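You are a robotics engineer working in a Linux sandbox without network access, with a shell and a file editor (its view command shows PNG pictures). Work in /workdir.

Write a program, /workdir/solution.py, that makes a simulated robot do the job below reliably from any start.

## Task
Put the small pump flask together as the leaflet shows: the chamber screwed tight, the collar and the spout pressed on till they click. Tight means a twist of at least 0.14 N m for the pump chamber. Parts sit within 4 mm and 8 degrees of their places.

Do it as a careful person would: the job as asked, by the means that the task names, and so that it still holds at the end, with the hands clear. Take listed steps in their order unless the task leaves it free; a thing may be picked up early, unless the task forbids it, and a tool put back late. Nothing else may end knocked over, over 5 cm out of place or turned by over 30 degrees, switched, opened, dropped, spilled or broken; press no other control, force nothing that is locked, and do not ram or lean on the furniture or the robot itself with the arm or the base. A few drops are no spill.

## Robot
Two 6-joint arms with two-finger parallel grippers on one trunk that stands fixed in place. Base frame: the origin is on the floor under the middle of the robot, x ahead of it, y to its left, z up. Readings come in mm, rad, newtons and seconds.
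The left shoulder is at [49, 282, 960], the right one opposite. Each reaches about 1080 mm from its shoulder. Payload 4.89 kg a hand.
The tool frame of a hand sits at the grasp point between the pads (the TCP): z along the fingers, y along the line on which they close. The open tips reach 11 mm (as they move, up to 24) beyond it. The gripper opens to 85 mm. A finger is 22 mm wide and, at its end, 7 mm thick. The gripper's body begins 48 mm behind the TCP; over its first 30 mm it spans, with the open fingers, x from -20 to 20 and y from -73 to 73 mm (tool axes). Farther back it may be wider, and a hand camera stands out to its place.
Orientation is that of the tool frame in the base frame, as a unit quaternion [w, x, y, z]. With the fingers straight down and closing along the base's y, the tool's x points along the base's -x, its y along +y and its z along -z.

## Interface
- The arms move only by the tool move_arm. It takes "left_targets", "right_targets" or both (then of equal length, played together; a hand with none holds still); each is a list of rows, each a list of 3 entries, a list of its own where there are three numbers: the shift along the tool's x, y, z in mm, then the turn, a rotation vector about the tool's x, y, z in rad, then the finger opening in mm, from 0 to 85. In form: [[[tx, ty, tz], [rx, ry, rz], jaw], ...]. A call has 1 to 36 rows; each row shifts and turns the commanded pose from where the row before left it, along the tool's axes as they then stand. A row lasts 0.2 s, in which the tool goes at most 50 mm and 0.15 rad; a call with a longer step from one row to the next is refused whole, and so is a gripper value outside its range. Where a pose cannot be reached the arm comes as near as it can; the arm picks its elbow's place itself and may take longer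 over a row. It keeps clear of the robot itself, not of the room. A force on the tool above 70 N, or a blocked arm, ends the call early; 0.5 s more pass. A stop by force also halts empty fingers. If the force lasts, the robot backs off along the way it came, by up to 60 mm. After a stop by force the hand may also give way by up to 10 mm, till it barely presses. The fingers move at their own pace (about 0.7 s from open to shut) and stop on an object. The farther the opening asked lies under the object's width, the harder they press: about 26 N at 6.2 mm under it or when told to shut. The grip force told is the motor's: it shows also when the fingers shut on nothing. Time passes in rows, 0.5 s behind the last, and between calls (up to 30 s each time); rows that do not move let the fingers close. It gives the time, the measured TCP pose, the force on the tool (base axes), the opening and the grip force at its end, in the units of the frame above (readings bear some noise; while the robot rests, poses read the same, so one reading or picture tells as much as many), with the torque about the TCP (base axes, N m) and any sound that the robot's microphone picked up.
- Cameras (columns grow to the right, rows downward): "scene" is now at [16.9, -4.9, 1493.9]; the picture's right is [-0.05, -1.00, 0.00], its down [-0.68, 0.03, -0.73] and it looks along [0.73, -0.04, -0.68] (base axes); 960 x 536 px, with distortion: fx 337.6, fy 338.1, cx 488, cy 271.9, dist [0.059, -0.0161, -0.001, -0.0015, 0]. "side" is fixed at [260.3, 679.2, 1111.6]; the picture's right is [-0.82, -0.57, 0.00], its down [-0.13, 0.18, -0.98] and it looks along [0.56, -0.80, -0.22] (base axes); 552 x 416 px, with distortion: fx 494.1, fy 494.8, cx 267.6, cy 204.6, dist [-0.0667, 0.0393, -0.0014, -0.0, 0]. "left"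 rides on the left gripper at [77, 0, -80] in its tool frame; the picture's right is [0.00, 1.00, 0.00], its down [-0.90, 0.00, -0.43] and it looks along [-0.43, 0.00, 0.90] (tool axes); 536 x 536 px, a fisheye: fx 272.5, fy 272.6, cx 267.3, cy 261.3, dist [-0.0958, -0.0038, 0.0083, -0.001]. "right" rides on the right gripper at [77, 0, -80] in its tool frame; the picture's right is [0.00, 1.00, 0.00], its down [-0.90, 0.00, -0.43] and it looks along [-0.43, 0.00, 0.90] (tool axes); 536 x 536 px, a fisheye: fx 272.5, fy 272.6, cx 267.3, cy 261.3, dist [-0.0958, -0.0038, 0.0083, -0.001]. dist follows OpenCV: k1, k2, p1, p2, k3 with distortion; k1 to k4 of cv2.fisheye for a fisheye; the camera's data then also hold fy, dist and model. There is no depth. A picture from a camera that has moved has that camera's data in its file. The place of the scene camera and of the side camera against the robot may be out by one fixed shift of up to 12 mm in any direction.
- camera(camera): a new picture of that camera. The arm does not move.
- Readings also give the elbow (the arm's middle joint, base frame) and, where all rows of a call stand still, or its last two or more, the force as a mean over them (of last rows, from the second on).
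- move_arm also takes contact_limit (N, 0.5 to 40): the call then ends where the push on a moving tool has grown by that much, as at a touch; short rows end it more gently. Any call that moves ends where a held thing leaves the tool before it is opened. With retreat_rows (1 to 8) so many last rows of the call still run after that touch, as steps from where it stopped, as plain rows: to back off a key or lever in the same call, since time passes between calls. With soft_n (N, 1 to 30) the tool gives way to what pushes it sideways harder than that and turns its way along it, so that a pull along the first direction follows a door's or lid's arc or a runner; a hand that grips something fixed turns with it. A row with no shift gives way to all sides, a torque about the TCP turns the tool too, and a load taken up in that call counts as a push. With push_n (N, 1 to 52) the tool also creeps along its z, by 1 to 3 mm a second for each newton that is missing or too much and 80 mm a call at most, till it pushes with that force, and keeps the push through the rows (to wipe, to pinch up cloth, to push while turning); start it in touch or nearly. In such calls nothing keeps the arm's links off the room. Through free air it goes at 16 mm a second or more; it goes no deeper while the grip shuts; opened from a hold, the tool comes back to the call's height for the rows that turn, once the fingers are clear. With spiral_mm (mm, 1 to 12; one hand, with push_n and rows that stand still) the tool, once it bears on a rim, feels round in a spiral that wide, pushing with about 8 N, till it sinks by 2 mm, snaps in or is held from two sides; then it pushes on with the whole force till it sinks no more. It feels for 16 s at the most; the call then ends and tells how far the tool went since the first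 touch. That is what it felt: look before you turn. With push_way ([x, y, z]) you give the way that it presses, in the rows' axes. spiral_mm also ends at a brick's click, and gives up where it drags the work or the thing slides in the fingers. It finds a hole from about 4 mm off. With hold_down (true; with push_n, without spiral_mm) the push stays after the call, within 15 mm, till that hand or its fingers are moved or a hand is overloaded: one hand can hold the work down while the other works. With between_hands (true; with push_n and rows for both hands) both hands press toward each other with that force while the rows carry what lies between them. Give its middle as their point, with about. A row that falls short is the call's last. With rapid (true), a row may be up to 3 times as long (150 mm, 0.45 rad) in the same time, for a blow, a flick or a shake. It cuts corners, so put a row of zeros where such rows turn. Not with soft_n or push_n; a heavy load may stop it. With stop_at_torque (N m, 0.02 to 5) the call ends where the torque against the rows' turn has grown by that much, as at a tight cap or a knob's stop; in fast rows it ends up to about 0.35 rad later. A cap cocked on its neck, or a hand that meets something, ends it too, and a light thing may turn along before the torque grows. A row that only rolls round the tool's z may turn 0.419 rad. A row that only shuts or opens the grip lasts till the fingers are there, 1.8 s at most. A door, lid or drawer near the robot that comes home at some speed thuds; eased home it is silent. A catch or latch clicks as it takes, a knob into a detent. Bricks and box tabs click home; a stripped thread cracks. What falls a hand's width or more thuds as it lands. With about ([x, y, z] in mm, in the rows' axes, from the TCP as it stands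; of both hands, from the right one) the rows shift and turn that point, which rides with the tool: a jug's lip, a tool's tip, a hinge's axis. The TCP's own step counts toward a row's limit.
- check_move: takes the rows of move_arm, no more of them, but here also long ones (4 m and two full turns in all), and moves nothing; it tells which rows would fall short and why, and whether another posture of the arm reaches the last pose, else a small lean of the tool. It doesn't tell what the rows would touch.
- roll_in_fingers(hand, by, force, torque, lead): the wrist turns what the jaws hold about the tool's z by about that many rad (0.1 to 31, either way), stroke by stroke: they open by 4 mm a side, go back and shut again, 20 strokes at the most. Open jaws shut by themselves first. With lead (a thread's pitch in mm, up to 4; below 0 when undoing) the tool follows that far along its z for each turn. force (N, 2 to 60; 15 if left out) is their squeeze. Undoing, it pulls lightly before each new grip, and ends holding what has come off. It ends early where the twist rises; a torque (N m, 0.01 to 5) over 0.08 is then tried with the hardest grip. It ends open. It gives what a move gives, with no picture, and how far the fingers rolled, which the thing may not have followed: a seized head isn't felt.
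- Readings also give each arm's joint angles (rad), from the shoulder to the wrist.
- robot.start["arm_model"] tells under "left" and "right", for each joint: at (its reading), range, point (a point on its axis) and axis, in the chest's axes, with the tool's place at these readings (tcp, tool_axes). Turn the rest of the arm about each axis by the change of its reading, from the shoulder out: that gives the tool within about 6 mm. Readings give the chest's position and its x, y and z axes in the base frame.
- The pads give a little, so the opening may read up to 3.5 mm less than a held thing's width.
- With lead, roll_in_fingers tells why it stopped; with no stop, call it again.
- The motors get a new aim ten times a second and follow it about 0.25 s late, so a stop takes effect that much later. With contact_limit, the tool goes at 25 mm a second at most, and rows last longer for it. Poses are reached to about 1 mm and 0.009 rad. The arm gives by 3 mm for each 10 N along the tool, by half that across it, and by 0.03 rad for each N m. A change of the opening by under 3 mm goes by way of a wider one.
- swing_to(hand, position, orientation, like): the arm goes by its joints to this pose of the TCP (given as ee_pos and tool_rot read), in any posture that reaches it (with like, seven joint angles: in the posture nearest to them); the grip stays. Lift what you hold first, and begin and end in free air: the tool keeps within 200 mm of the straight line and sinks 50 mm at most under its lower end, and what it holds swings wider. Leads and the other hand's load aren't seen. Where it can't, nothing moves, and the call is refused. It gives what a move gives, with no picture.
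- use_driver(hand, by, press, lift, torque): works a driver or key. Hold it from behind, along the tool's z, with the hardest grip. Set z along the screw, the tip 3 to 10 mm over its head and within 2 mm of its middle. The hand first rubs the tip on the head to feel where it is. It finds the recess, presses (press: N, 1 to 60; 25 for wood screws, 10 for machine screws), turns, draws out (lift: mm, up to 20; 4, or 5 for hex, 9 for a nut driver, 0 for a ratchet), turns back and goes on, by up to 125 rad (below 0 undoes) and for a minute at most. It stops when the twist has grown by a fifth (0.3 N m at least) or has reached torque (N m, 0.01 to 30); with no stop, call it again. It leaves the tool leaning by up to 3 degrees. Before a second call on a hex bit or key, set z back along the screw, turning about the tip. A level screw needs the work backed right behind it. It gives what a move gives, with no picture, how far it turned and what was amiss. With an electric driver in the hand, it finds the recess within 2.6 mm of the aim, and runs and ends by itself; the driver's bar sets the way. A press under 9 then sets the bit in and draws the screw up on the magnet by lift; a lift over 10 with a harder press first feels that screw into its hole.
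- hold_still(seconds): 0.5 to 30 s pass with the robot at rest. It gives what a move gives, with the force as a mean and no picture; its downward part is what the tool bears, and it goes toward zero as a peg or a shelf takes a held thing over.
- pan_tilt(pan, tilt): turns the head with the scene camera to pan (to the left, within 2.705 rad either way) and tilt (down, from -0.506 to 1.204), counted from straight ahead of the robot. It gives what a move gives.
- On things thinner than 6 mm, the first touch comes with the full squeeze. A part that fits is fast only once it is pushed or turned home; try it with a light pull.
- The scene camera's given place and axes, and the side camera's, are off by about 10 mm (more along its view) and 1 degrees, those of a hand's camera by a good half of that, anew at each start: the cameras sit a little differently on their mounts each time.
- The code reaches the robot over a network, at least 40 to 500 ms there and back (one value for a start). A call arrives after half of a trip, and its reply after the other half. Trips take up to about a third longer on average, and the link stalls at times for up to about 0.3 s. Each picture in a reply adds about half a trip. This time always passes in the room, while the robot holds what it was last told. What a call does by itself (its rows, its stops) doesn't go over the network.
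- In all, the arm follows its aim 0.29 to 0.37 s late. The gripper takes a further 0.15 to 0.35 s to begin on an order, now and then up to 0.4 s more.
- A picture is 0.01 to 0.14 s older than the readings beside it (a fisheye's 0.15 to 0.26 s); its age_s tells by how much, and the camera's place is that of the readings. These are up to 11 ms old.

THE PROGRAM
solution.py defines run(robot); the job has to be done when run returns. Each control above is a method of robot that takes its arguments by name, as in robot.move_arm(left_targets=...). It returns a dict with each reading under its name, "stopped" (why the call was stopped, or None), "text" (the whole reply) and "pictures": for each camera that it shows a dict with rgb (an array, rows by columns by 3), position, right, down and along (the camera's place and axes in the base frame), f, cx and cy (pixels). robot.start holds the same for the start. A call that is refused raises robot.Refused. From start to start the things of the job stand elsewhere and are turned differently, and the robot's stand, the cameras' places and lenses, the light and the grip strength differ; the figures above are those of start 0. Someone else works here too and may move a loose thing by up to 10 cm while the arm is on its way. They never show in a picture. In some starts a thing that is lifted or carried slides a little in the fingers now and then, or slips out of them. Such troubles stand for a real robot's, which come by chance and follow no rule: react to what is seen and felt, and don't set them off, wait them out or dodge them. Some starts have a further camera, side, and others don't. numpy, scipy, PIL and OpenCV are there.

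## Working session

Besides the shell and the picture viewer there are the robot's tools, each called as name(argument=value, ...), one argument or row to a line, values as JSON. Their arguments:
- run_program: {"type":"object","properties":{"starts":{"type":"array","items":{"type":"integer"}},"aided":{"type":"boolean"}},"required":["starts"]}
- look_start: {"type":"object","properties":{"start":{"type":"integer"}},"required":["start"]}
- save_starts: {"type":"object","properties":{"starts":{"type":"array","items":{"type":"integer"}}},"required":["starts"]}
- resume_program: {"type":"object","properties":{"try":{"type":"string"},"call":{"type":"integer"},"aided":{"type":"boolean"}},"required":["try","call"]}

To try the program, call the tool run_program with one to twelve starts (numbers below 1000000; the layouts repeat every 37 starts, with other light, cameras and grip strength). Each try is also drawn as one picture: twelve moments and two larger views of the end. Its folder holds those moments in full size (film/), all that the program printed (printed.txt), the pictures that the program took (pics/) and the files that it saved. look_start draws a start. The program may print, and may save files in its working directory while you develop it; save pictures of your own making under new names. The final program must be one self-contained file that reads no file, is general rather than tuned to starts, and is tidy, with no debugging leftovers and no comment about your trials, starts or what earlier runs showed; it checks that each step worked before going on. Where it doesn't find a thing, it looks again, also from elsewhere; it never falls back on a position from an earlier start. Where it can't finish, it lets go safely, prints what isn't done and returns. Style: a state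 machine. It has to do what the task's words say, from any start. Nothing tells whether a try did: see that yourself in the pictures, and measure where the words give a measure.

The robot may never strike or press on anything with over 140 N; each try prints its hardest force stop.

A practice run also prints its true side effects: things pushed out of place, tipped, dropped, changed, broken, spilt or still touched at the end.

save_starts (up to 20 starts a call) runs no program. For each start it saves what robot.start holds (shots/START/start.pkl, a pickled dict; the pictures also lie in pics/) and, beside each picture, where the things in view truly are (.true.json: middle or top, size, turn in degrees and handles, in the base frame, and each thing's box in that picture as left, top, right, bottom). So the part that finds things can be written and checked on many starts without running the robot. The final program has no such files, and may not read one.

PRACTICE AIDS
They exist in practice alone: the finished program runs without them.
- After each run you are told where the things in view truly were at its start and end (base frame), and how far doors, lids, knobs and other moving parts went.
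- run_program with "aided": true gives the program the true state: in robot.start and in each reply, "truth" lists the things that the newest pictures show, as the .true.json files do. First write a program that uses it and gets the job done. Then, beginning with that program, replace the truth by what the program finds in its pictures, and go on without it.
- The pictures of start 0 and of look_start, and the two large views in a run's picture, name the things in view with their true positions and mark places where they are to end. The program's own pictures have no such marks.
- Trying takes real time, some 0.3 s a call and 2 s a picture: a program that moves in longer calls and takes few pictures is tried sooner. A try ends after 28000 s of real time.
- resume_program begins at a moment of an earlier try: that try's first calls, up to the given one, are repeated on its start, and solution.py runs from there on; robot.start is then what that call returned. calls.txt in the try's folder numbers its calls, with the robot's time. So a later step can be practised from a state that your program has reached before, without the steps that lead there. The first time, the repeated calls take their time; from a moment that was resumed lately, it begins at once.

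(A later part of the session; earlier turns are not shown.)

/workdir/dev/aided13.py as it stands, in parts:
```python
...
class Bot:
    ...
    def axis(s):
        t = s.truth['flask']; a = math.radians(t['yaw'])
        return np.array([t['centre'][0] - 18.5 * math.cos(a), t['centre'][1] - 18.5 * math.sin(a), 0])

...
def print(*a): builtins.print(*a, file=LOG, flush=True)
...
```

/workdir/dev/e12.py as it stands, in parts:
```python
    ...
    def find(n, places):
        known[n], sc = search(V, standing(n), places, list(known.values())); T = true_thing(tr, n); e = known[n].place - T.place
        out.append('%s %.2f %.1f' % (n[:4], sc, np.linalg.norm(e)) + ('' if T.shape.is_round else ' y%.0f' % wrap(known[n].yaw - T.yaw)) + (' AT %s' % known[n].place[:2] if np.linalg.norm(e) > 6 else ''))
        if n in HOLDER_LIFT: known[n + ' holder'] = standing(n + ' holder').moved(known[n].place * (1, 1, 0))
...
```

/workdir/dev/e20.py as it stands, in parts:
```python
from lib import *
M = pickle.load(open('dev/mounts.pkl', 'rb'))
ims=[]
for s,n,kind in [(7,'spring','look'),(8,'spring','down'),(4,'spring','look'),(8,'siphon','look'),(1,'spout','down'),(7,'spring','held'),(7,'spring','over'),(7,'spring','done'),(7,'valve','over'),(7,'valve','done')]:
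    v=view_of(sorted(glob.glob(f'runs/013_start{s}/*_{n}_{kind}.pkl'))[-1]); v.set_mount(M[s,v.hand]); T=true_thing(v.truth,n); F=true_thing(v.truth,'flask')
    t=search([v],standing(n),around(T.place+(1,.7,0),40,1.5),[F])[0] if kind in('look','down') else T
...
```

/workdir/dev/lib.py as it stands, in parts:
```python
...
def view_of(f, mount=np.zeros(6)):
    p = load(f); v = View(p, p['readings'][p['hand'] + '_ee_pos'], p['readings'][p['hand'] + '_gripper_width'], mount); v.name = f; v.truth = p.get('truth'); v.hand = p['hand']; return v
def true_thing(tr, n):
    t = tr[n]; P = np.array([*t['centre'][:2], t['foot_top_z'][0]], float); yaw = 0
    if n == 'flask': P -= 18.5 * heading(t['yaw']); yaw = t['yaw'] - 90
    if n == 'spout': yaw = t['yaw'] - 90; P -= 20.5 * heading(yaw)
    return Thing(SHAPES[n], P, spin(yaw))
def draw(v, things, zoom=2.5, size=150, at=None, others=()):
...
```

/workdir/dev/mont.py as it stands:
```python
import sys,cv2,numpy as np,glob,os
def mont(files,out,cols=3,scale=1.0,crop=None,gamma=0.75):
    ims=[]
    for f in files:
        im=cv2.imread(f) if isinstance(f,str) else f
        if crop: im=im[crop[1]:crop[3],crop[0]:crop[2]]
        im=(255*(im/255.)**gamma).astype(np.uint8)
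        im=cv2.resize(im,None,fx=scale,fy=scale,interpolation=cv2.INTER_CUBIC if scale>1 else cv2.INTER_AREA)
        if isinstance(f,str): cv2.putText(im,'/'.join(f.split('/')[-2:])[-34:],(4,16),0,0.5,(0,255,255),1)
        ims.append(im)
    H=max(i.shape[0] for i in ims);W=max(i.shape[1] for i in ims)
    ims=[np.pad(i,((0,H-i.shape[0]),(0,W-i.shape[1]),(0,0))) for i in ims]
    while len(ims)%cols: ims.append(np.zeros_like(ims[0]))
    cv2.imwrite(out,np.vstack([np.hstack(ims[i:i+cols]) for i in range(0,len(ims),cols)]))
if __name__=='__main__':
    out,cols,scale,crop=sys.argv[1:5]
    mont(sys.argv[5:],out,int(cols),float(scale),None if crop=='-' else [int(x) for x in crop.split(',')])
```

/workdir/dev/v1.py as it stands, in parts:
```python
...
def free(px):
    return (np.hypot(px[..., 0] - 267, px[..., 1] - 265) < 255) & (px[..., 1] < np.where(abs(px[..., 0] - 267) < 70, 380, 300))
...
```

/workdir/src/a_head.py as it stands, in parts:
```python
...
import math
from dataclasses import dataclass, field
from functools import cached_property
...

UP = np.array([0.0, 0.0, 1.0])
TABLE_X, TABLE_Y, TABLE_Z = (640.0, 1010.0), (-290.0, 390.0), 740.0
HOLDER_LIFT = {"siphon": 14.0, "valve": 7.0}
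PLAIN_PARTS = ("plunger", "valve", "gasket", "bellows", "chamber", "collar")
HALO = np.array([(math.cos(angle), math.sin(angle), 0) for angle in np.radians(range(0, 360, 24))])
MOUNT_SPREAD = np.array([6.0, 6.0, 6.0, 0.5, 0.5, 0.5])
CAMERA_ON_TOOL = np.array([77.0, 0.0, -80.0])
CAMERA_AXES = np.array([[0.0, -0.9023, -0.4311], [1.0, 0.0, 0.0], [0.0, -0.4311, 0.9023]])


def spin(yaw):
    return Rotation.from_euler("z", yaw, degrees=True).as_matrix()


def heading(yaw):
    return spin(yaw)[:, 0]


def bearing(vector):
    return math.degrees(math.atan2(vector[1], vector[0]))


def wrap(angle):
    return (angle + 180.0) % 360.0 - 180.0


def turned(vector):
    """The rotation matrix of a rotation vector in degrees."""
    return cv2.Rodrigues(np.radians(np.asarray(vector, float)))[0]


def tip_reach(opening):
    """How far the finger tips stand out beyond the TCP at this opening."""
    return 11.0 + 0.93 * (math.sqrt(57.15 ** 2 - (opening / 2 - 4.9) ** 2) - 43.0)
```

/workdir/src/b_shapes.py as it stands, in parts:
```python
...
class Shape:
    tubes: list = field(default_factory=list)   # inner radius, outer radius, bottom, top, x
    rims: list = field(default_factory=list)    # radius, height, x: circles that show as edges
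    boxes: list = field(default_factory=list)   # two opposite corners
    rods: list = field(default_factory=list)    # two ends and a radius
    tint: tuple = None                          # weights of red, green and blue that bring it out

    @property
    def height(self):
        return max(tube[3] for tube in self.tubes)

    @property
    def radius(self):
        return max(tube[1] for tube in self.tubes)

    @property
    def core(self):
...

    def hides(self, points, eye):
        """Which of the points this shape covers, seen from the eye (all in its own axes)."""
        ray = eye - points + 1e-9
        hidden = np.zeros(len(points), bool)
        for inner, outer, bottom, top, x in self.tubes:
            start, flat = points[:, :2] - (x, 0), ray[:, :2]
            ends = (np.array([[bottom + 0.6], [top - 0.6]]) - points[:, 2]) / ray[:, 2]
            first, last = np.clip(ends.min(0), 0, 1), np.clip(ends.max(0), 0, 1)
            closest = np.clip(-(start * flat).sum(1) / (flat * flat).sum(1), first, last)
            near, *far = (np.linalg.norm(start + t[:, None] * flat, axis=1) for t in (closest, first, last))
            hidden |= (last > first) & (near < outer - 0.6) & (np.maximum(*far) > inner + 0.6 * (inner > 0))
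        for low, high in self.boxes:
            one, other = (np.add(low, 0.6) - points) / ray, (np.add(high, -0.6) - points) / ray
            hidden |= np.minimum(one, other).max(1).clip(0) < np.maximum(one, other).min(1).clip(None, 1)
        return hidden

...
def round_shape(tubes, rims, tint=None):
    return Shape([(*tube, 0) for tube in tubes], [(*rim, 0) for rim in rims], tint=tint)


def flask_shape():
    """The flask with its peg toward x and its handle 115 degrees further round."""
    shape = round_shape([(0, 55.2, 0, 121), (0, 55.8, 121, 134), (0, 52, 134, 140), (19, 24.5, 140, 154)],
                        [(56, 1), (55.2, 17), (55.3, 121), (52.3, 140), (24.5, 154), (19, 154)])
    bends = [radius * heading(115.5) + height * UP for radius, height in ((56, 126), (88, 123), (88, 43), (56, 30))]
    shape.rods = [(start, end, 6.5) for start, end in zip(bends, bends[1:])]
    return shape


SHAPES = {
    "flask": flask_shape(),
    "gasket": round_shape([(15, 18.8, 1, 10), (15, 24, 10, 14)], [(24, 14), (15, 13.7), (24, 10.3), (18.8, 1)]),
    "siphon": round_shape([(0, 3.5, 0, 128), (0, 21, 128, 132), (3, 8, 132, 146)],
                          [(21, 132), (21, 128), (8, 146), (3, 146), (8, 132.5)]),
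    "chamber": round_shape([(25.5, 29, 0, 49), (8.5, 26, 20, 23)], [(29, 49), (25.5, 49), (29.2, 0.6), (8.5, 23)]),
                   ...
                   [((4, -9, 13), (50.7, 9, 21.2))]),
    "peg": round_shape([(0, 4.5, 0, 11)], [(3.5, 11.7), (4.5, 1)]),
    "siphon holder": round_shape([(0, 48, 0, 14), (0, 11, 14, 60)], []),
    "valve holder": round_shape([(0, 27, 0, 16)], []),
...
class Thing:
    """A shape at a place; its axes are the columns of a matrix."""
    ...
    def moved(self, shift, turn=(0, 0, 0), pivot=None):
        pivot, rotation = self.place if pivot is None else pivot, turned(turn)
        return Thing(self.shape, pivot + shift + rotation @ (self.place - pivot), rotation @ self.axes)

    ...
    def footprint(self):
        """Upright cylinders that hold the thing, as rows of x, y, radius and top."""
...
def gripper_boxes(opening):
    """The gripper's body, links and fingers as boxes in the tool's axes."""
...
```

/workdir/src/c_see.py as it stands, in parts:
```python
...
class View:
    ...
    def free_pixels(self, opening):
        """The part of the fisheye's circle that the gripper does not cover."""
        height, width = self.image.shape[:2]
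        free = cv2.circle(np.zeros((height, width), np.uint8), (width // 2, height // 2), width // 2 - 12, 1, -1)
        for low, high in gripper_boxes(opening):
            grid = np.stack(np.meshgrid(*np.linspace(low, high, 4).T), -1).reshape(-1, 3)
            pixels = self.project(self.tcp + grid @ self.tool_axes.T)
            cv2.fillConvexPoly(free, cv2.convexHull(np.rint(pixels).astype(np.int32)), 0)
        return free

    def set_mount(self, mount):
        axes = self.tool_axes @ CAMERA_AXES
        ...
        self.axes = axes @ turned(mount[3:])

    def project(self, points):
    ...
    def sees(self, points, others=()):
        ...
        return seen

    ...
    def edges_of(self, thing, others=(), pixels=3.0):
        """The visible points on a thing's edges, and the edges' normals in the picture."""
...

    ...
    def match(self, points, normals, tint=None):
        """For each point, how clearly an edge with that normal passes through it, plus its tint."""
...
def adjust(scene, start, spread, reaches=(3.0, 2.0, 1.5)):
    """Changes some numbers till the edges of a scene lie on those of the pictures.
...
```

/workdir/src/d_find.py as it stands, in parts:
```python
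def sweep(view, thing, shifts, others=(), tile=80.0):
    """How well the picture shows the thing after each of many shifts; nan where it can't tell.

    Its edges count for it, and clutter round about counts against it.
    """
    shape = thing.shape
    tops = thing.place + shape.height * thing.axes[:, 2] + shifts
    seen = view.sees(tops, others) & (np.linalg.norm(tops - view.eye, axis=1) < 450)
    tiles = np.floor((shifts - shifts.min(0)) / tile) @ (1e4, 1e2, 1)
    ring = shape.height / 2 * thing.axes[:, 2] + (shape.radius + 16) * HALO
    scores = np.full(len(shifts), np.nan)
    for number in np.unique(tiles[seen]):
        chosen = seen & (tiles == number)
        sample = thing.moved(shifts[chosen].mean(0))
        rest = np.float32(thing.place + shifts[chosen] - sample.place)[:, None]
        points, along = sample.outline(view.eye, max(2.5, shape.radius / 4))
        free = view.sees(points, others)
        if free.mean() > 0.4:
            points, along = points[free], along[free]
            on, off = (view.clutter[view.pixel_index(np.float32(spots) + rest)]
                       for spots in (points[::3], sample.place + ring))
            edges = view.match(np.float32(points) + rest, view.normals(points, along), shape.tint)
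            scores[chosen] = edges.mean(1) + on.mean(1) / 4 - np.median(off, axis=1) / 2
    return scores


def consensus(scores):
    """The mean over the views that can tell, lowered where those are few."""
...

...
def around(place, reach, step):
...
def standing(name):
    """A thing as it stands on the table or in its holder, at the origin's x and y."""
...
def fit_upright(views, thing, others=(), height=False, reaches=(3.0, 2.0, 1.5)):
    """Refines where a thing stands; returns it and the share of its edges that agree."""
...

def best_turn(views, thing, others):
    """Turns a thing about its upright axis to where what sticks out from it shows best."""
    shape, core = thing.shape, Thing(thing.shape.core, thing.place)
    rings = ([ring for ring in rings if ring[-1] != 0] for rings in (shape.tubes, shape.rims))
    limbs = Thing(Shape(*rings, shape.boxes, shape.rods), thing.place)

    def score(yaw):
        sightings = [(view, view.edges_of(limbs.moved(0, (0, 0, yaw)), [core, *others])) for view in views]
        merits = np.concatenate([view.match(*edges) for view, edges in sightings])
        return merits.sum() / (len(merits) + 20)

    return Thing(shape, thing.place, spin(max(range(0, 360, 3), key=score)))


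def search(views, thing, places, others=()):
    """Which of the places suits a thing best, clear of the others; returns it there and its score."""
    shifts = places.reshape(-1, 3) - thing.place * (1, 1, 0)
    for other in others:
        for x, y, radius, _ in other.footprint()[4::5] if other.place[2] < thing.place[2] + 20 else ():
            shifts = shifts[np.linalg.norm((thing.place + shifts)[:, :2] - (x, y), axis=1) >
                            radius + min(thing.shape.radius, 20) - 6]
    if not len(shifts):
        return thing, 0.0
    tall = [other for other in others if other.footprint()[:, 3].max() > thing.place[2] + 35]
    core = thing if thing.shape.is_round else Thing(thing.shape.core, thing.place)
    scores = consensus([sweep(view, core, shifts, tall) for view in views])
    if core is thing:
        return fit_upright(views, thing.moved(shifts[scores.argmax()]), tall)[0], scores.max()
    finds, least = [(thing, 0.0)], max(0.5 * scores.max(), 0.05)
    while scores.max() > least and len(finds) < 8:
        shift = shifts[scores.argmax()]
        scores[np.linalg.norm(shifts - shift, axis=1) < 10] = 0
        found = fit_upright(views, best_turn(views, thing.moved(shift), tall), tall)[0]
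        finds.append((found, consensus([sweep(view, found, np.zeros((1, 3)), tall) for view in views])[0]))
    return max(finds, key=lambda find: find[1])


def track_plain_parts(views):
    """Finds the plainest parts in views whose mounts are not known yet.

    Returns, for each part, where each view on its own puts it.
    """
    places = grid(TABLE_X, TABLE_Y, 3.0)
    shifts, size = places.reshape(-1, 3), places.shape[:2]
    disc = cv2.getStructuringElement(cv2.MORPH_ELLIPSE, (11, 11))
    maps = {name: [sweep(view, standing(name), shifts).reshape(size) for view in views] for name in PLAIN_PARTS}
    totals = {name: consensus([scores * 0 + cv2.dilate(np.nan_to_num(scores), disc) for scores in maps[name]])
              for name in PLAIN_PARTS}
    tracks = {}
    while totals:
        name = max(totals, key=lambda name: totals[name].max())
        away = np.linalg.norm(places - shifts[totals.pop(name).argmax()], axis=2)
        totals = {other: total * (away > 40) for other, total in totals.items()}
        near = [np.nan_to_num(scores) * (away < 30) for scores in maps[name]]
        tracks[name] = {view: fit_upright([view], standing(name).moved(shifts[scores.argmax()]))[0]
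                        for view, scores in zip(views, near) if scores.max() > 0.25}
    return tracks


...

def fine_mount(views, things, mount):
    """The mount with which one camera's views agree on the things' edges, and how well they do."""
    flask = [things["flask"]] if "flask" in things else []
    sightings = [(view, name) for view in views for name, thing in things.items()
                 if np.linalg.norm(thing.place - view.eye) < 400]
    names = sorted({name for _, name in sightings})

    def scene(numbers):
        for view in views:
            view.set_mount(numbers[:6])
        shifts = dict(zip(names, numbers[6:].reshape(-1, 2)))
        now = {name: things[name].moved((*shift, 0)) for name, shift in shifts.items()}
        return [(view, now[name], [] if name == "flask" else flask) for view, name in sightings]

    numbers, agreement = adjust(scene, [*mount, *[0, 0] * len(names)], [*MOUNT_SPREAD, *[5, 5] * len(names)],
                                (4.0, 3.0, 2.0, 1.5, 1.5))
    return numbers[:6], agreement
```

```bash
cd /workdir; grep -h -o "{[^{]*reach[^}]*}" runs/013_start*/log.txt | head -3; grep -h "   check" runs/013_start*/log.txt | head -3;  grep -h "go \[" runs/013_start2/log.txt | awk -F'F ' '{print $2}' | awk -F'[],[]' '$4<-2.5{print $2,$3,$4}' | head
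python - <<'E'
s=open('src/a_head.py').read()
s=s[:s.index('UP = np')]+'''UP = np.array([0.0, 0.0, 1.0])
HALO = np.array([(math.cos(angle), math.sin(angle), 0) for angle in np.radians(range(0, 360, 24))])

# The room: where on the table things can stand, and the nearest that the leaflet's foot comes.
TABLE_X, TABLE_Y, TABLE_Z = (640.0, 1010.0), (-290.0, 390.0), 740.0
LEAFLET_X, LEAFLET_Y, LEAFLET_SLOPE = 930.0, -130.0, 0.5

# The hands. A mount is the shift and turn by which a camera sits otherwise than stated.
CAMERA_ON_TOOL = np.array([77.0, 0.0, -80.0])
CAMERA_AXES = np.array([[0.0, -0.9023, -0.4311], [1.0, 0.0, 0.0], [0.0, -0.4311, 0.9023]])
MOUNT_SPREAD = np.array([6.0, 6.0, 6.0, 0.5, 0.5, 0.5])
WIDE_OPEN = 85.0
PITCH = 20.0
HEADROOM = 35.0

# Poses of the left hand (x, y, least z, yaw, pitch); the right hand's are their mirror images.
PARKING = (600, 330, 1060, 0, 10)
LOOKOUTS = (((740, 235, 1050, 0, 0), (810, 170, 960, 60, 5), (800, 145, 960, -20, 20), (810, 105, 960, -90, 5)),
            ((760, 60, 1020, -20, 0), (850, 230, 990, -70, 10), (730, 170, 960, 30, 0), (780, 260, 960, -40, 10)))

# The things in the order of the search, plainest first, with the least score that counts as a find.
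LEAST_SCORE = {"flask": 0.2, "plunger": 0.42, "gasket": 0.36, "valve": 0.3, "bellows": 0.28, "chamber": 0.23,
               "collar": 0.25, "siphon": 0.15, "spout": 0.22, "spring": 0.18}
PLAIN_PARTS = ("plunger", "gasket", "valve", "bellows", "chamber", "collar")
HOLDER_LIFT = {"siphon": 14.0, "valve": 7.0}
PEG_RADIUS = 43.5

THREAD_PITCH = 3.0
STROKE = 120.0
TIGHT_TWIST = 0.22   # N m, well over the 0.14 that the task asks for


@dataclass(frozen=True)
class Part:
    """A step of the leaflet. The three last heights are those of the part's foot over the flask's."""
    name: str
    width: float    # between the fingers
    bite: float     # height of the finger tips over its foot
    entry: float    # where it begins to need its true place
    bears: float    # where the hand feels it come to bear
    seat: float     # where it sits in the end
    fastening: str = ""


PARTS = (Part("gasket", 48, 8.5, 154, 146.5, 144),
         Part("siphon", 16, 136, 42, 30, 30),
         Part("chamber", 58, 29, 162, 150.4, 143, "screw"),
         Part("valve", 14, 12, 176, 167, 167),
         Part("spring", 24, 23, 186, 166.3, 166),
         Part("bellows", 49, 28, 201, 167.5, 166),
         Part("plunger", 40, 12, 206, 202.3, 202),
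         Part("collar", 58, 8, 226, 192, 192, "click"),
         Part("spout", 21, 9, 152, 140, 140, "click"))


class Setback(Exception):
    """A step did not go as it should."""


'''+s[s.index('def spin'):]
s=s.replace('''def tip_reach''','''def tool_axes(yaw, pitch):
    """Fingers down and tipped toward the yaw by the pitch, with the camera on the near side."""
    return spin(yaw) @ turned((0, -pitch, 0)) @ np.diag([-1.0, 1.0, -1.0])


def tool_yaw(axes):
    return bearing(axes[:, 1]) - 90.0


def tip_reach''')
open('src/a_head.py','w').write(s)

s=open('src/b_shapes.py').read()
s=s.replace('''    def hides(self, points, eye):
        """Which of the points this shape''','''    def topped(self, other, height):
        """This shape with a round one on its axis."""
        return replace(self, rims=self.rims + [(radius, z + height, x) for radius, z, x in other.rims],
                       tubes=self.tubes + [(inner, outer, bottom + height, top + height, x)
                                           for inner, outer, bottom, top, x in other.tubes])

    def hides(self, points, eye):
        """Which of the points this shape''',1)
s=s.replace('''    bends = [''','''    shape.tubes.append((0, 4.5, 140, 151, PEG_RADIUS))
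    shape.rims += [(3.5, 151.7, PEG_RADIUS), (4.5, 141, PEG_RADIUS)]
    bends = [''')
s=s.replace('''    "peg": round_shape([(0, 4.5, 0, 11)], [(3.5, 11.7), (4.5, 1)]),
''','')
s=s.replace('''    @property
    def yaw(self):''','''    def carried(self, place, axes):
        """The same thing, where its own place and axes were given in a frame with these."""
        return Thing(self.shape, place + axes @ self.place, axes @ self.axes)

    @property
    def yaw(self):''')
s+='''

def hand_points(opening):
    """Points all over the gripper, its camera and the wrist, in the tool's axes."""
    boxes = [*gripper_boxes(opening), ((20, -25, -105), (100, 25, -62))]
    wrist = [(37 + depth / 10) * HALO - depth * UP for depth in range(80, 200, 20)]
    return np.vstack([*(lattice(low, high, 7) for low, high in boxes), *wrist])


def lattice(low, high, count):
    return np.stack(np.meshgrid(*np.linspace(low, high, count).T), -1).reshape(-1, 3)


def crowding(points, things):
    """A cost that grows as the points come within 15 mm of the things or of the leaflet."""
    behind = points[points[:, 1] > LEAFLET_Y]
    gaps = [np.min(LEAFLET_X + LEAFLET_SLOPE * (behind[:, 2] - TABLE_Z) - behind[:, 0], initial=99)]
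    for thing in things:
        x, y, radius, top = thing.footprint().T
        gaps.append(np.maximum(np.hypot(points[:, :1] - x, points[:, 1:2] - y) - radius, points[:, 2:] - top).min())
    return np.sum(np.clip(15 - np.array(gaps), 0, None) ** 2)
'''
open('src/b_shapes.py','w').write(s)
s=open('src/a_head.py').read().replace("import dataclass, field","import dataclass, field, replace"); open('src/a_head.py','w').write(s)

s=open('src/c_see.py').read()
s=s.replace('''            grid = np.stack(np.meshgrid(*np.linspace(low, high, 4).T), -1).reshape(-1, 3)
            pixels = self.project(self.tcp + grid @ self.tool_axes.T)
''','''            pixels = self.project(self.tcp + lattice(low, high, 4) @ self.tool_axes.T)
''')
open('src/c_see.py','w').write(s)

s=open('src/d_find.py').read()
s=s.replace('''    seen = view.sees(tops, others) & (np.linalg.norm(tops - view.eye, axis=1) < 450)
    tiles = np.floor((shifts - shifts.min(0)) / tile) @ (1e4, 1e2, 1)
''','''    tiles = np.floor((shifts - shifts.min(0)) / tile) @ (1e4, 1e2, 1)
    seen = np.linalg.norm(tops - view.eye, axis=1) < 450
    if tiles.any():
        seen &= view.sees(tops, others)
''')
s=s.replace("if free.mean() > 0.4:","if free.sum() > 0.35 * len(free):")
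old=s[s.index('def best_turn'):s.index('def track_plain')]
s=s.replace(old,'''def best_turn(views, thing, others):
    """Turns a thing about its upright axis to where what sticks out from it shows best."""
    shape, core = thing.shape, Thing(thing.shape.core, thing.place)
    rings = ([ring for ring in rings if ring[-1] != 0] for rings in (shape.tubes, shape.rims))
    limbs = Thing(Shape(*rings, shape.boxes, shape.rods), thing.place, thing.axes)

    def score(turn):
        turned_limbs = limbs.moved(0, (0, 0, turn))
        merits = np.concatenate([view.match(*view.edges_of(turned_limbs, [core, *others])) for view in views])
        return merits.sum() / (len(merits) + 20) + 0.06 * math.exp(-(turn / 15) ** 2)

    return thing.moved(0, (0, 0, max(range(-180, 180, 3), key=score)))


def search(views, thing, places, others=()):
    """Which of the places suits a thing best; returns it there and its score.

    Where two suit about as well, the place that it has now is preferred.
    """
    shifts = places.reshape(-1, 3) - thing.place * (1, 1, 0)
    core = thing if thing.shape.is_round else Thing(thing.shape.core, thing.place)
    scores = consensus([sweep(view, core, shifts, others) for view in views])
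    merits = scores * (1 + 0.3 * np.exp(-(shifts ** 2).sum(1) / 9))
    if core is thing:
        return fit_upright(views, thing.moved(shifts[merits.argmax()]), others)[0], scores[merits.argmax()]
    finds, least = [(thing, 0.0)], max((0.5 if thing.shape.boxes else 0.8) * merits.max(), 0.05)
    while merits.max() > least and len(finds) < 8:
        shift = shifts[merits.argmax()]
        merits[np.linalg.norm(shifts - shift, axis=1) < 10] = 0
        found = fit_upright(views, best_turn(views, thing.moved(shift), others), others)[0]
        finds.append((found, score_of(views, found, others)))
    return max(finds, key=lambda find: find[1])


def score_of(views, thing, others=()):
    return consensus([sweep(view, thing, np.zeros((1, 3)), others) for view in views])[0]


def clear_of(places, radius, things):
    """Those of the places where a thing of this radius has room to stand."""
    places = places.reshape(-1, 3)
    for thing in things:
        for x, y, other_radius, _ in np.unique(thing.footprint() * (1, 1, 1, 0), axis=0):
            places = places[np.hypot(places[:, 0] - x, places[:, 1] - y) > other_radius + min(radius, 20) - 6]
    return places


def fit_held(view, thing, pinch):
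    """Where a held thing is now, which may have slid down or swung about the line of the pads."""
    hinge = view.tool_axes[:, 1]
    slides = np.arange(-14.0, 6.1)
    swings = np.arange(-16.0, 16.1, 2.0)
    scores = np.nan_to_num([sweep(view, thing.moved(0, swing * hinge, pinch), slides[:, None] * UP) for swing in swings])
    merits = scores * (1 + 0.2 * np.exp(-(slides / 2) ** 2) + 0.2 * np.exp(-(swings[:, None] / 3) ** 2))
    swing, slide = np.unravel_index(merits.argmax(), merits.shape)

    def placed(numbers):
        return thing.moved(numbers[:3], numbers[3] * hinge, pinch)

    numbers, _ = adjust(lambda numbers: [(view, placed(numbers), ())],
                        (0, 0, slides[slide], swings[swing]), (0.3, 0.3, 3, 1.5))
    return placed(numbers), scores[swing, slide]


''')
old=s[s.index('def fine_mount'):]
s=s.replace(old,'''def fine_mount(views, things, mount):
    """The mount with which one camera's views agree on the things' edges, and how well they do."""
    things = {name: Thing(thing.shape.core, thing.place) for name, thing in things.items()}
    in_front = {name: [things["flask"]] if name != "flask" and "flask" in things else [] for name in things}
    sightings = [(view, name) for view in views for name, thing in things.items()
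                 if np.linalg.norm(thing.place - view.eye) < 400
                 and search([view], thing, around(thing.place, 6, 2), in_front[name])[1] > LEAST_SCORE[name]]
    names = sorted({name for _, name in sightings})
    if len(sightings) < 8:
        return mount, 0.0

    def scene(numbers):
        for view in views:
            view.set_mount(numbers[:6])
        shifts = dict(zip(names, numbers[6:].reshape(-1, 2)))
        now = {name: things[name].moved((*shift, 0)) for name, shift in shifts.items()}
        return [(view, now[name], in_front[name]) for view, name in sightings]

    numbers, agreement = adjust(scene, [*mount, *[0, 0] * len(names)], [*MOUNT_SPREAD, *[5, 5] * len(names)],
                                (4.0, 3.0, 2.0, 1.5, 1.5))
    return numbers[:6], agreement
''')
open('src/d_find.py','w').write(s)
E
cat > dev/e21.py <<'E'
from lib import *
M = pickle.load(open('dev/mounts.pkl', 'rb'))
def stack(v,i):
    F=true_thing(v.truth,'flask'); sh=SHAPES['flask']
    for p in PARTS[:i]: sh=sh.topped(SHAPES[p.name],p.seat)
    return Thing(sh,F.place,F.axes)
for n in sys.argv[1:]:
  i=[p.name for p in PARTS].index(n); part=PARTS[i]; O={k:[] for k in ('held','high','over','done')}; t0=time.time()
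  for s in (2,4,5,7,8):
    def get(kind):
        v=view_of(sorted(glob.glob(f'runs/013_start{s}/*_{n}_{kind}.pkl'))[-1]); v.set_mount(M[s,v.hand]); return v
    v=get('held'); T=true_thing(v.truth,n); e=standing(n).moved(T.place*(1,1,0)+(.7,-.6,0),(0,0,T.yaw))
    if n=='spout': t=fit_upright([v],e)[0]; sc=score_of([v],t)
    else: t,sc=search([v],e,around(e.place,10,1))
    O['held'].append('%.2f %s'%(sc,np.round(t.place-T.place,1)[:2]))
    load=Thing(t.shape,v.tool_axes.T@(t.place-v.tcp),v.tool_axes.T@t.axes)
    for kind in ('high','over'):
        v=get(kind); e=load.carried(v.tcp,v.tool_axes); h,sc=fit_held(v,e,v.tcp+v.tool_axes[:,2]*(tip_reach(part.width)-6)); T=true_thing(v.truth,n); F=stack(v,i)
        f,sf=search([v],F.moved((1,1,0),(0,0,5)),around(F.place,30,1.5),[h])
        O[kind].append('%.2f %s t%.0f F%.2f %s y%.0f'%(sc,np.round(h.place-e.place,1),np.degrees(np.arccos(min(1,h.axes[:,2]@e.axes[:,2]))),sf,np.round(f.place-F.place,1)[:2],wrap(f.yaw-F.yaw)))
    v=get('done'); F=stack(v,i); f,sf=search([v],Thing(F.shape,F.place,F.axes),around(F.place,30,1.5),[Thing(SHAPES[n],F.place+UP*part.seat)] if n!='spout' else [])
    e=Thing(SHAPES[n],f.place+UP*part.seat+(n=='spout')*PEG_RADIUS*f.axes[:,0],f.axes); t,sc=search([v],e,around(e.place,10,1),[f])
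    O['done'].append('F%.2f %.2f %s'%(sf,sc,np.round(t.place-e.place,1)[:2]))
  for k in O: print(n[:5],k,' | '.join(O[k]).replace('  ',' ').replace('  ',' '))
  print('%.0fs'%(time.time()-t0),flush=True)
E
export OMP_NUM_THREADS=1; (python dev/e21.py gasket siphon chamber valve spring > /tmp/o1 2>&1 & python dev/e21.py bellows plunger collar spout > /tmp/o2 2>&1; wait); cat /tmp/o1 /tmp/o2
```

```text
{'left hand out of reach, approached as far as the arm can': 'row 15 (row 15: joint 3 at its end (1 is at the shoulder); short by 4.0 mm and 0.0 rad)'}
{'left hand out of reach, approached as far as the arm can': 'row 5 (row 5: joint 3 at its end (1 is at the shoulder); short by 3.0 mm and 0.0 rad)'}
{'left hand out of reach, approached as far as the arm can': 'row 5 (row 5: joint 3 at its end (1 is at the shoulder); short by 4.0 mm and 0.0 rad)'}
-0.8  0.2  -6.1
gaske held 0.46 [ 1.2 -0.3] | 0.41 [ 0.9 -0.3] | 0.47 [1.5 0.2] | 0.48 [ 1.9 -1.4] | 0.47 [ 2.3 -1. ]
gaske high 0.50 [ 0.1 -0.1 0. ] t0 F0.44 [0.3 0. ] y-1 | 0.44 [ 0.2 -0.1 -0. ] t1 F0.51 [-0.4 -0.1] y-1 | 0.40 [ 0.1 -0. 0.1] t0 F0.43 [-0.1 0.6] y-1 | 0.46 [ 0. -0. 0.1] t1 F0.45 [0.4 0.2] y-1 | 0.44 [ 0.1 -0. 0.1] t1 F0.43 [0.1 0.2] y0
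gaske over 0.60 [ 0.1 -0.1 0. ] t0 F0.44 [ 0.3 -0.2] y-0 | 0.51 [ 0.1 -0. 0. ] t0 F0.47 [-0.2 0.2] y-0 | 0.52 [ 0. -0. 0.] t0 F0.40 [-0.1 0.7] y0 | 0.58 [-0. -0. 0.1] t1 F0.48 [0.2 0.1] y0 | 0.52 [ 0.1 -0.1 0. ] t1 F0.45 [ 0. -0.1] y-0
gaske done F0.49 0.75 [-0.5 0.6] | F0.53 0.69 [-0.2 0. ] | F0.44 0.75 [ 0.6 -0.1] | F0.48 0.73 [ 0.1 -0.2] | F0.50 0.66 [ 0.2 -0.2]
13s
sipho held 0.37 [0.8 0.4] | 0.28 [-0. 0.2] | 0.34 [ 1.4 -0.3] | 0.37 [ 0.5 -0.7] | 0.30 [ 1. -1.2]
sipho high 0.45 [ 0.6 -0.3 0.1] t0 F0.50 [ 0.5 -0.1] y-1 | 0.52 [-0.4 -0.1 0.3] t0 F0.45 [-0.5 0.2] y33 | 0.34 [-1. 0.6 0.2] t0 F0.47 [0.3 0.1] y-2 | 0.46 [-0.3 0.3 0.6] t0 F0.47 [0.1 0.2] y-2 | 0.52 [ 0.5 -0.2 0. ] t0 F0.49 [-0.1 0.4] y-1
sipho over 0.35 [0.2 0. 0. ] t0 F0.50 [ 0.6 -0. ] y-1 | 0.55 [-0.7 0. 0.3] t0 F0.50 [-0.6 0.2] y33 | 0.32 [-0.5 0.3 0.2] t0 F0.50 [0.2 0.3] y-2 | 0.47 [ 0.5 -0.1 0.3] t0 F0.49 [-0.1 0.6] y-2 | 0.54 [ 0.8 -0.5 0. ] t0 F0.52 [-0.3 0.3] y21
sipho done F0.50 0.54 [0.8 0.4] | F0.55 0.48 [0.6 0. ] | F0.40 0.52 [0.9 0.8] | F0.52 0.48 [-0.3 0.7] | F0.47 0.50 [-0.6 -0.4]
15s
chamb held 0.55 [0.4 0.3] | 0.51 [0.1 0.6] | 0.53 [ 0.9 -0.8] | 0.65 [0.6 0.3] | 0.40 [ 1.1 -0.6]
chamb high 0.55 [-0.1 -0. -8.9] t0 F0.40 [ 0.7 -0.2] y-1 | 0.50 [-0. -0. -0.] t0 F0.50 [0. 0.1] y-1 | 0.55 [-0.2 0.1 0.1] t0 F0.39 [0.5 0.4] y0 | 0.53 [-0.2 0.2 0.2] t1 F0.40 [-0.1 0.3] y-2 | 0.46 [-0.3 0.1 0.2] t0 F0.45 [-0.4 -0.2] y-1
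chamb over 0.55 [-0. 0. -8.9] t0 F0.50 [ 0.5 -0.3] y-0 | 0.45 [-0.1 0. -0. ] t0 F0.51 [ 0. -0.2] y-1 | 0.49 [-0.2 0.1 0.5] t0 F0.49 [ 0.1 -0.3] y-2 | 0.57 [-0.2 0.1 0.1] t1 F0.52 [-0.1 0.3] y-1 | 0.56 [-0.4 0.2 0.2] t0 F0.52 [-0.2 -0. ] y-0
chamb done F0.50 0.47 [0.2 0.7] | F0.41 0.36 [-0.2 0.3] | F0.49 0.47 [-0.2 0.3] | F0.49 0.46 [ 0.1 -0.4] | F0.45 0.46 [-0. 0.1]
18s
valve held 0.40 [ 0.1 -0.2] | 0.55 [-0. 0.] | 0.38 [ 1.4 -0.5] | 0.46 [ 1.6 -1.1] | 0.40 [ 0.8 -0.5]
valve high 0.44 [ 0. -0. -0.1] t0 F0.40 [0. 0.2] y-1 | 0.59 [ 0.1 -0. -0. ] t0 F0.51 [-0.3 0.9] y-2 | 0.23 [-0.1 -0.1 1.2] t0 F0.50 [ 0.3 -0.3] y-2 | 0.42 [ 0.1 0.1 -0.5] t0 F0.46 [ 0.5 -0. ] y-0 | 0.57 [ 0.2 0.1 -0.2] t1 F0.39 [-0.6 -0.4] y-0
valve over 0.37 [ 0. -0.1 0.1] t0 F0.47 [0.1 0.3] y-1 | 0.46 [-0. -0.1 3.9] t0 F0.47 [-0.3 0.7] y-1 | 0.38 [-0. -0. 1.3] t0 F0.48 [ 0.3 -0.2] y-2 | 0.36 [-0.1 -0. 0.7] t0 F0.49 [ 0.3 -0. ] y0 | 0.42 [0.2 0.1 1.4] t0 F0.48 [-0.5 -0.7] y-1
valve done F0.38 0.85 [0.1 1.1] | F0.43 0.83 [0.5 0.1] | F0.41 0.77 [0.2 1.2] | F0.44 0.82 [0.2 1.1] | F0.40 0.84 [0.8 0.5]
19s
sprin held 0.26 [-0.1 0.4] | 0.26 [ 0.4 -0.1] | 0.30 [0.2 0.5] | 0.38 [-0.4 0.8] | 0.33 [ 0.9 -0.2]
sprin high 0.42 [ 0.4 0.4 -5.5] t1 F0.42 [-0. 0.1] y-0 | 0.31 [ 0.2 0.2 -0.6] t1 F0.43 [0.6 0.7] y-1 | 0.30 [ 0.3 0.3 -0.1] t1 F0.43 [-0.2 -0. ] y1 | 0.34 [ 0. -0.2 1.1] t0 F0.41 [0.4 0.6] y0 | 0.36 [-0.5 -0.1 -0.2] t1 F0.42 [0.8 0.4] y-1
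sprin over 0.40 [ 0.1 0.1 -0.6] t0 F0.45 [0.3 0.2] y-0 | 0.36 [-0.4 -0.2 0.2] t1 F0.34 [0.5 0.6] y-1 | 0.43 [ 0.1 0.2 -0.2] t0 F0.34 [ 0. -0.] y1 | 0.37 [ 0. -0.2 1.1] t0 F0.34 [0.9 0.4] y2 | 0.40 [-0.6 -0.2 -0.5] t1 F0.40 [1.3 0.4] y-0
sprin done F0.47 0.30 [-0.9 0.2] | F0.37 0.36 [0.4 1.8] | F0.41 0.35 [-0.3 1. ] | F0.38 0.40 [0.1 0.8] | F0.41 0.35 [ 0.4 -0.9]
21s
bello held 0.46 [1. 1.] | 0.50 [1.1 0.3] | 0.37 [0.6 0.6] | 0.39 [1.9 1. ] | 0.34 [1.6 1. ]
bello high 0.56 [-0.1 -0.2 0.1] t0 F0.37 [0.2 0.1] y-0 | 0.52 [0.4 0.1 0. ] t1 F0.36 [0.6 0.5] y-2 | 0.51 [ 0. -0.1 0.2] t0 F0.45 [-0.3 -0.3] y1 | 0.56 [-0.2 -0.1 0.1] t0 F0.39 [0.7 0.4] y0 | 0.48 [-0. -0.2 0.3] t0 F0.43 [0.7 0.4] y-1
bello over 0.44 [-0. -0.1 0.1] t0 F0.47 [0.1 0.2] y0 | 0.51 [0.3 0. 0. ] t1 F0.33 [0.9 0.6] y-1 | 0.45 [ 0.1 -0.1 0.2] t0 F0.43 [-0.3 -0.2] y1 | 0.58 [-0.3 -0.1 0.1] t0 F0.37 [0.7 0.4] y2 | 0.52 [-0.1 -0.3 0.3] t0 F0.39 [1.1 0.3] y-0
bello done F0.48 0.56 [0.1 0.3] | F0.35 0.60 [ 0. -0.7] | F0.51 0.55 [0.1 0.5] | F0.35 0.53 [0.6 0.2] | F0.37 0.53 [0.3 0.3]
18s
plung held 0.62 [0.6 0.2] | 0.66 [0.4 0.2] | 0.61 [0.7 0.1] | 0.69 [0.3 0.4] | 0.70 [1.2 0.3]
plung high 0.70 [ 0.1 -0.1 0.1] t0 F0.46 [0.4 0.2] y-1 | 0.75 [-0.2 0. 0.2] t0 F0.36 [0.7 0.2] y-2 | 0.67 [-0.1 -0.1 0.1] t0 F0.51 [0. 0.1] y1 | 0.77 [-0.2 -0.1 0.1] t0 F0.38 [0.7 0.7] y0 | 0.80 [-0.3 -0.1 0.3] t0 F0.43 [1. 0.6] y-1
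plung over 0.66 [-0.1 -0.2 -0. ] t0 F0.44 [0.3 0.4] y-0 | 0.78 [ 0.2 0. -0. ] t1 F0.34 [0.7 0.5] y-1 | 0.68 [-0.1 -0.2 0.1] t0 F0.48 [ 0.1 -0.2] y1 | 0.78 [-0.2 -0.1 0. ] t0 F0.38 [0.5 0.6] y2 | 0.80 [ 0.1 -0.1 0.1] t1 F0.38 [1.1 0.6] y-0
plung done F0.44 0.71 [0.2 0.2] | F0.37 0.71 [-1. 0.3] | F0.51 0.62 [0.5 1.5] | F0.38 0.69 [0.1 0.5] | F0.40 0.70 [0.3 0.9]
21s
colla held 0.41 [0.3 0.5] | 0.48 [1.2 0.2] | 0.44 [0.9 0.8] | 0.39 [2.1 1.3] | 0.27 [0.4 2. ]
colla high 0.34 [ 0. 0.2 -0.2] t0 F0.40 [ 0.2 -0. ] y-1 | 0.31 [ 0. 0.1 -0.1] t0 F0.29 [0.9 0.5] y-2 | 0.32 [ 0.2 0.1 -0.2] t0 F0.46 [-0.1 0.8] y-1 | 0.39 [-0.1 0. 0. ] t0 F0.40 [0.6 0.6] y0 | 0.38 [-0.3 0.2 -0.1] t0 F0.45 [0.8 0.4] y-1
colla over 0.39 [ 0. 0.1 -0.2] t0 F0.43 [0.1 0.1] y0 | 0.42 [ 0. 0. -0.] t0 F0.33 [0.7 0.3] y-1 | 0.35 [ 0.1 -0. -0.2] t0 F0.51 [-0.2 -0.2] y1 | 0.32 [-0. 0. -0.] t0 F0.37 [0.7 0.6] y2 | 0.41 [-0.4 0.3 -0.1] t0 F0.38 [1. 0.4] y-0
colla done F0.49 0.53 [0. 0.1] | F0.28 0.35 [-0.2 -0.4] | F0.51 0.52 [-0. -0.1] | F0.41 0.41 [-0. 0.] | F0.35 0.38 [ 0.1 -0.1]
22s
spout held 0.36 [0.3 0. ] | 0.24 [0.2 0.4] | 0.32 [ 0.1 -0.2] | 0.32 [ 0.2 -0. ] | 0.40 [ 0.3 -0.6]
spout high 0.32 [-0. -0. 0.1] t0 F0.40 [ 0.6 -0.3] y-1 | 0.18 [ 0.5 -0. 0.1] t2 F0.42 [0.8 0.8] y-2 | 0.33 [ 0.1 -0.1 0.3] t0 F0.43 [ 0.1 -0. ] y-0 | 0.24 [-0.1 0.5 1.5] t2 F0.47 [ 0.6 -0.4] y-1 | 0.44 [ 0.2 -0. 0.2] t1 F0.44 [0.8 0.5] y-2
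spout over 0.48 [ 0. -0. 0.1] t0 F0.47 [ 0.5 -0.1] y-1 | 0.24 [0.5 0.4 0.3] t2 F0.38 [0.4 1.1] y6 | 0.30 [ 0.1 -0. 0.3] t0 F0.45 [0.4 0.2] y-2 | 0.24 [ 0.1 -0.4 -0.8] t2 F0.55 [ 0.6 -0.5] y-2 | 0.52 [ 0.2 -0.1 0.3] t1 F0.45 [0.9 0.2] y-2
spout done F0.39 0.45 [-1. -1.] | F0.35 0.37 [-0.9 -2.3] | F0.37 0.39 [-0.6 -2. ] | F0.38 0.35 [-1.3 -1.1] | F0.38 0.46 [-0.3 -3.1]
31s
```

```bash
cd /workdir; cat > dev/e22.py <<'E'
from lib import *
M = pickle.load(open('dev/mounts.pkl', 'rb'))
for i,part in enumerate(PARTS):
  n=part.name; out=[]
  for kind in ('look','down','held','over','flask'):
    E=[]
    for s in range(1,9):
        v=view_of(sorted(glob.glob(f'runs/013_start{s}/*_{n}_{kind if kind!="flask" else "over"}.pkl'))[-1]); v.set_mount(M[s,v.hand]); T=true_thing(v.truth,n); o=[]
        if kind=='flask':
            o=[T]; T=true_thing(v.truth,'flask')
            for p in PARTS[:i]: T.shape=T.shape.topped(SHAPES[p.name],p.seat)
        t,a=fit_upright([v],T,o)
        if a>.3: E.append((t.place-T.place)@spin(tool_yaw(v.tool_axes)))
    E=np.array(E)[:,:2]; out.append('%s %5.2f %5.2f (%.1f %.1f)'%(kind,*np.median(E,0),*E.std(0)))
  print('%-8s'%n,' | '.join(out))
E
export OMP_NUM_THREADS=1; python dev/e22.py; cat > dev/e20.py <<'E'
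from lib import *
M = pickle.load(open('dev/mounts.pkl', 'rb'))
ims=[]
for s,n,kind in [(7,'gasket','held'),(7,'bellows','held'),(7,'collar','held'),(7,'chamber','held'),(7,'valve','held'),(8,'spout','done')]:
    v=view_of(sorted(glob.glob(f'runs/013_start{s}/*_{n}_{kind}.pkl'))[-1]); v.set_mount(M[s,v.hand]); T=true_thing(v.truth,n); F=true_thing(v.truth,'flask')
    ims.append(draw(v,[T],zoom=3,size=190))
cv2.imwrite('v/a.png',np.vstack([np.hstack(ims[:3]),np.hstack(ims[3:])]))
E
python dev/e20.py && echo ok
```

```text
gasket   look  0.34  0.32 (0.5 0.2) | down  1.20  0.32 (0.5 0.3) | held  1.32  0.12 (0.6 0.3) | over  1.13  0.11 (0.5 0.3) | flask -0.06  0.01 (0.5 0.3)
siphon   look  0.32  0.41 (0.4 0.4) | down  1.00  0.21 (0.3 0.3) | held  1.00  0.13 (0.5 0.4) | over  1.14 -0.02 (0.5 0.3) | flask -0.25  0.21 (0.3 0.3)
chamber  look  0.25  0.23 (0.5 0.3) | down  0.81  0.19 (0.6 0.3) | held  0.91  0.29 (0.6 0.3) | over  0.89  0.19 (0.2 0.4) | flask  0.02 -0.06 (0.2 0.3)
valve    look -0.23  0.11 (0.5 0.2) | down  0.34  0.03 (0.7 0.3) | held  0.56 -0.11 (0.7 0.4) | over  0.51  0.05 (0.5 0.4) | flask  0.10  0.20 (0.3 0.4)
spring   look -0.08  0.10 (0.5 0.5) | down -0.10  0.31 (0.6 0.4) | held  0.06  0.11 (0.5 0.4) | over -0.38  0.34 (0.7 0.3) | flask  0.70  0.12 (0.4 0.4)
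bellows  look  0.35  0.37 (0.4 0.4) | down  0.99  0.40 (0.6 0.4) | held  1.15  0.41 (0.6 0.3) | over  0.93  0.40 (0.5 0.5) | flask  0.50  0.07 (0.5 0.4)
plunger  look  0.16  0.05 (0.2 0.5) | down  0.51  0.33 (0.2 0.5) | held  0.48  0.17 (0.4 0.2) | over  0.53  0.18 (0.8 0.4) | flask  0.58  0.22 (0.4 0.4)
collar   look  0.44  0.11 (0.4 0.4) | down  0.92  0.23 (0.7 0.4) | held  1.01  0.46 (0.7 0.3) | over  1.25  0.52 (0.5 0.4) | flask  0.52  0.16 (0.5 0.4)
spout    look -0.53  0.08 (0.5 0.4) | down  0.26  0.30 (0.3 0.4) | held  0.17  0.25 (0.3 0.3) | over  0.57  0.63 (0.4 0.5) | flask  0.55  0.25 (0.2 0.4)
ok
```

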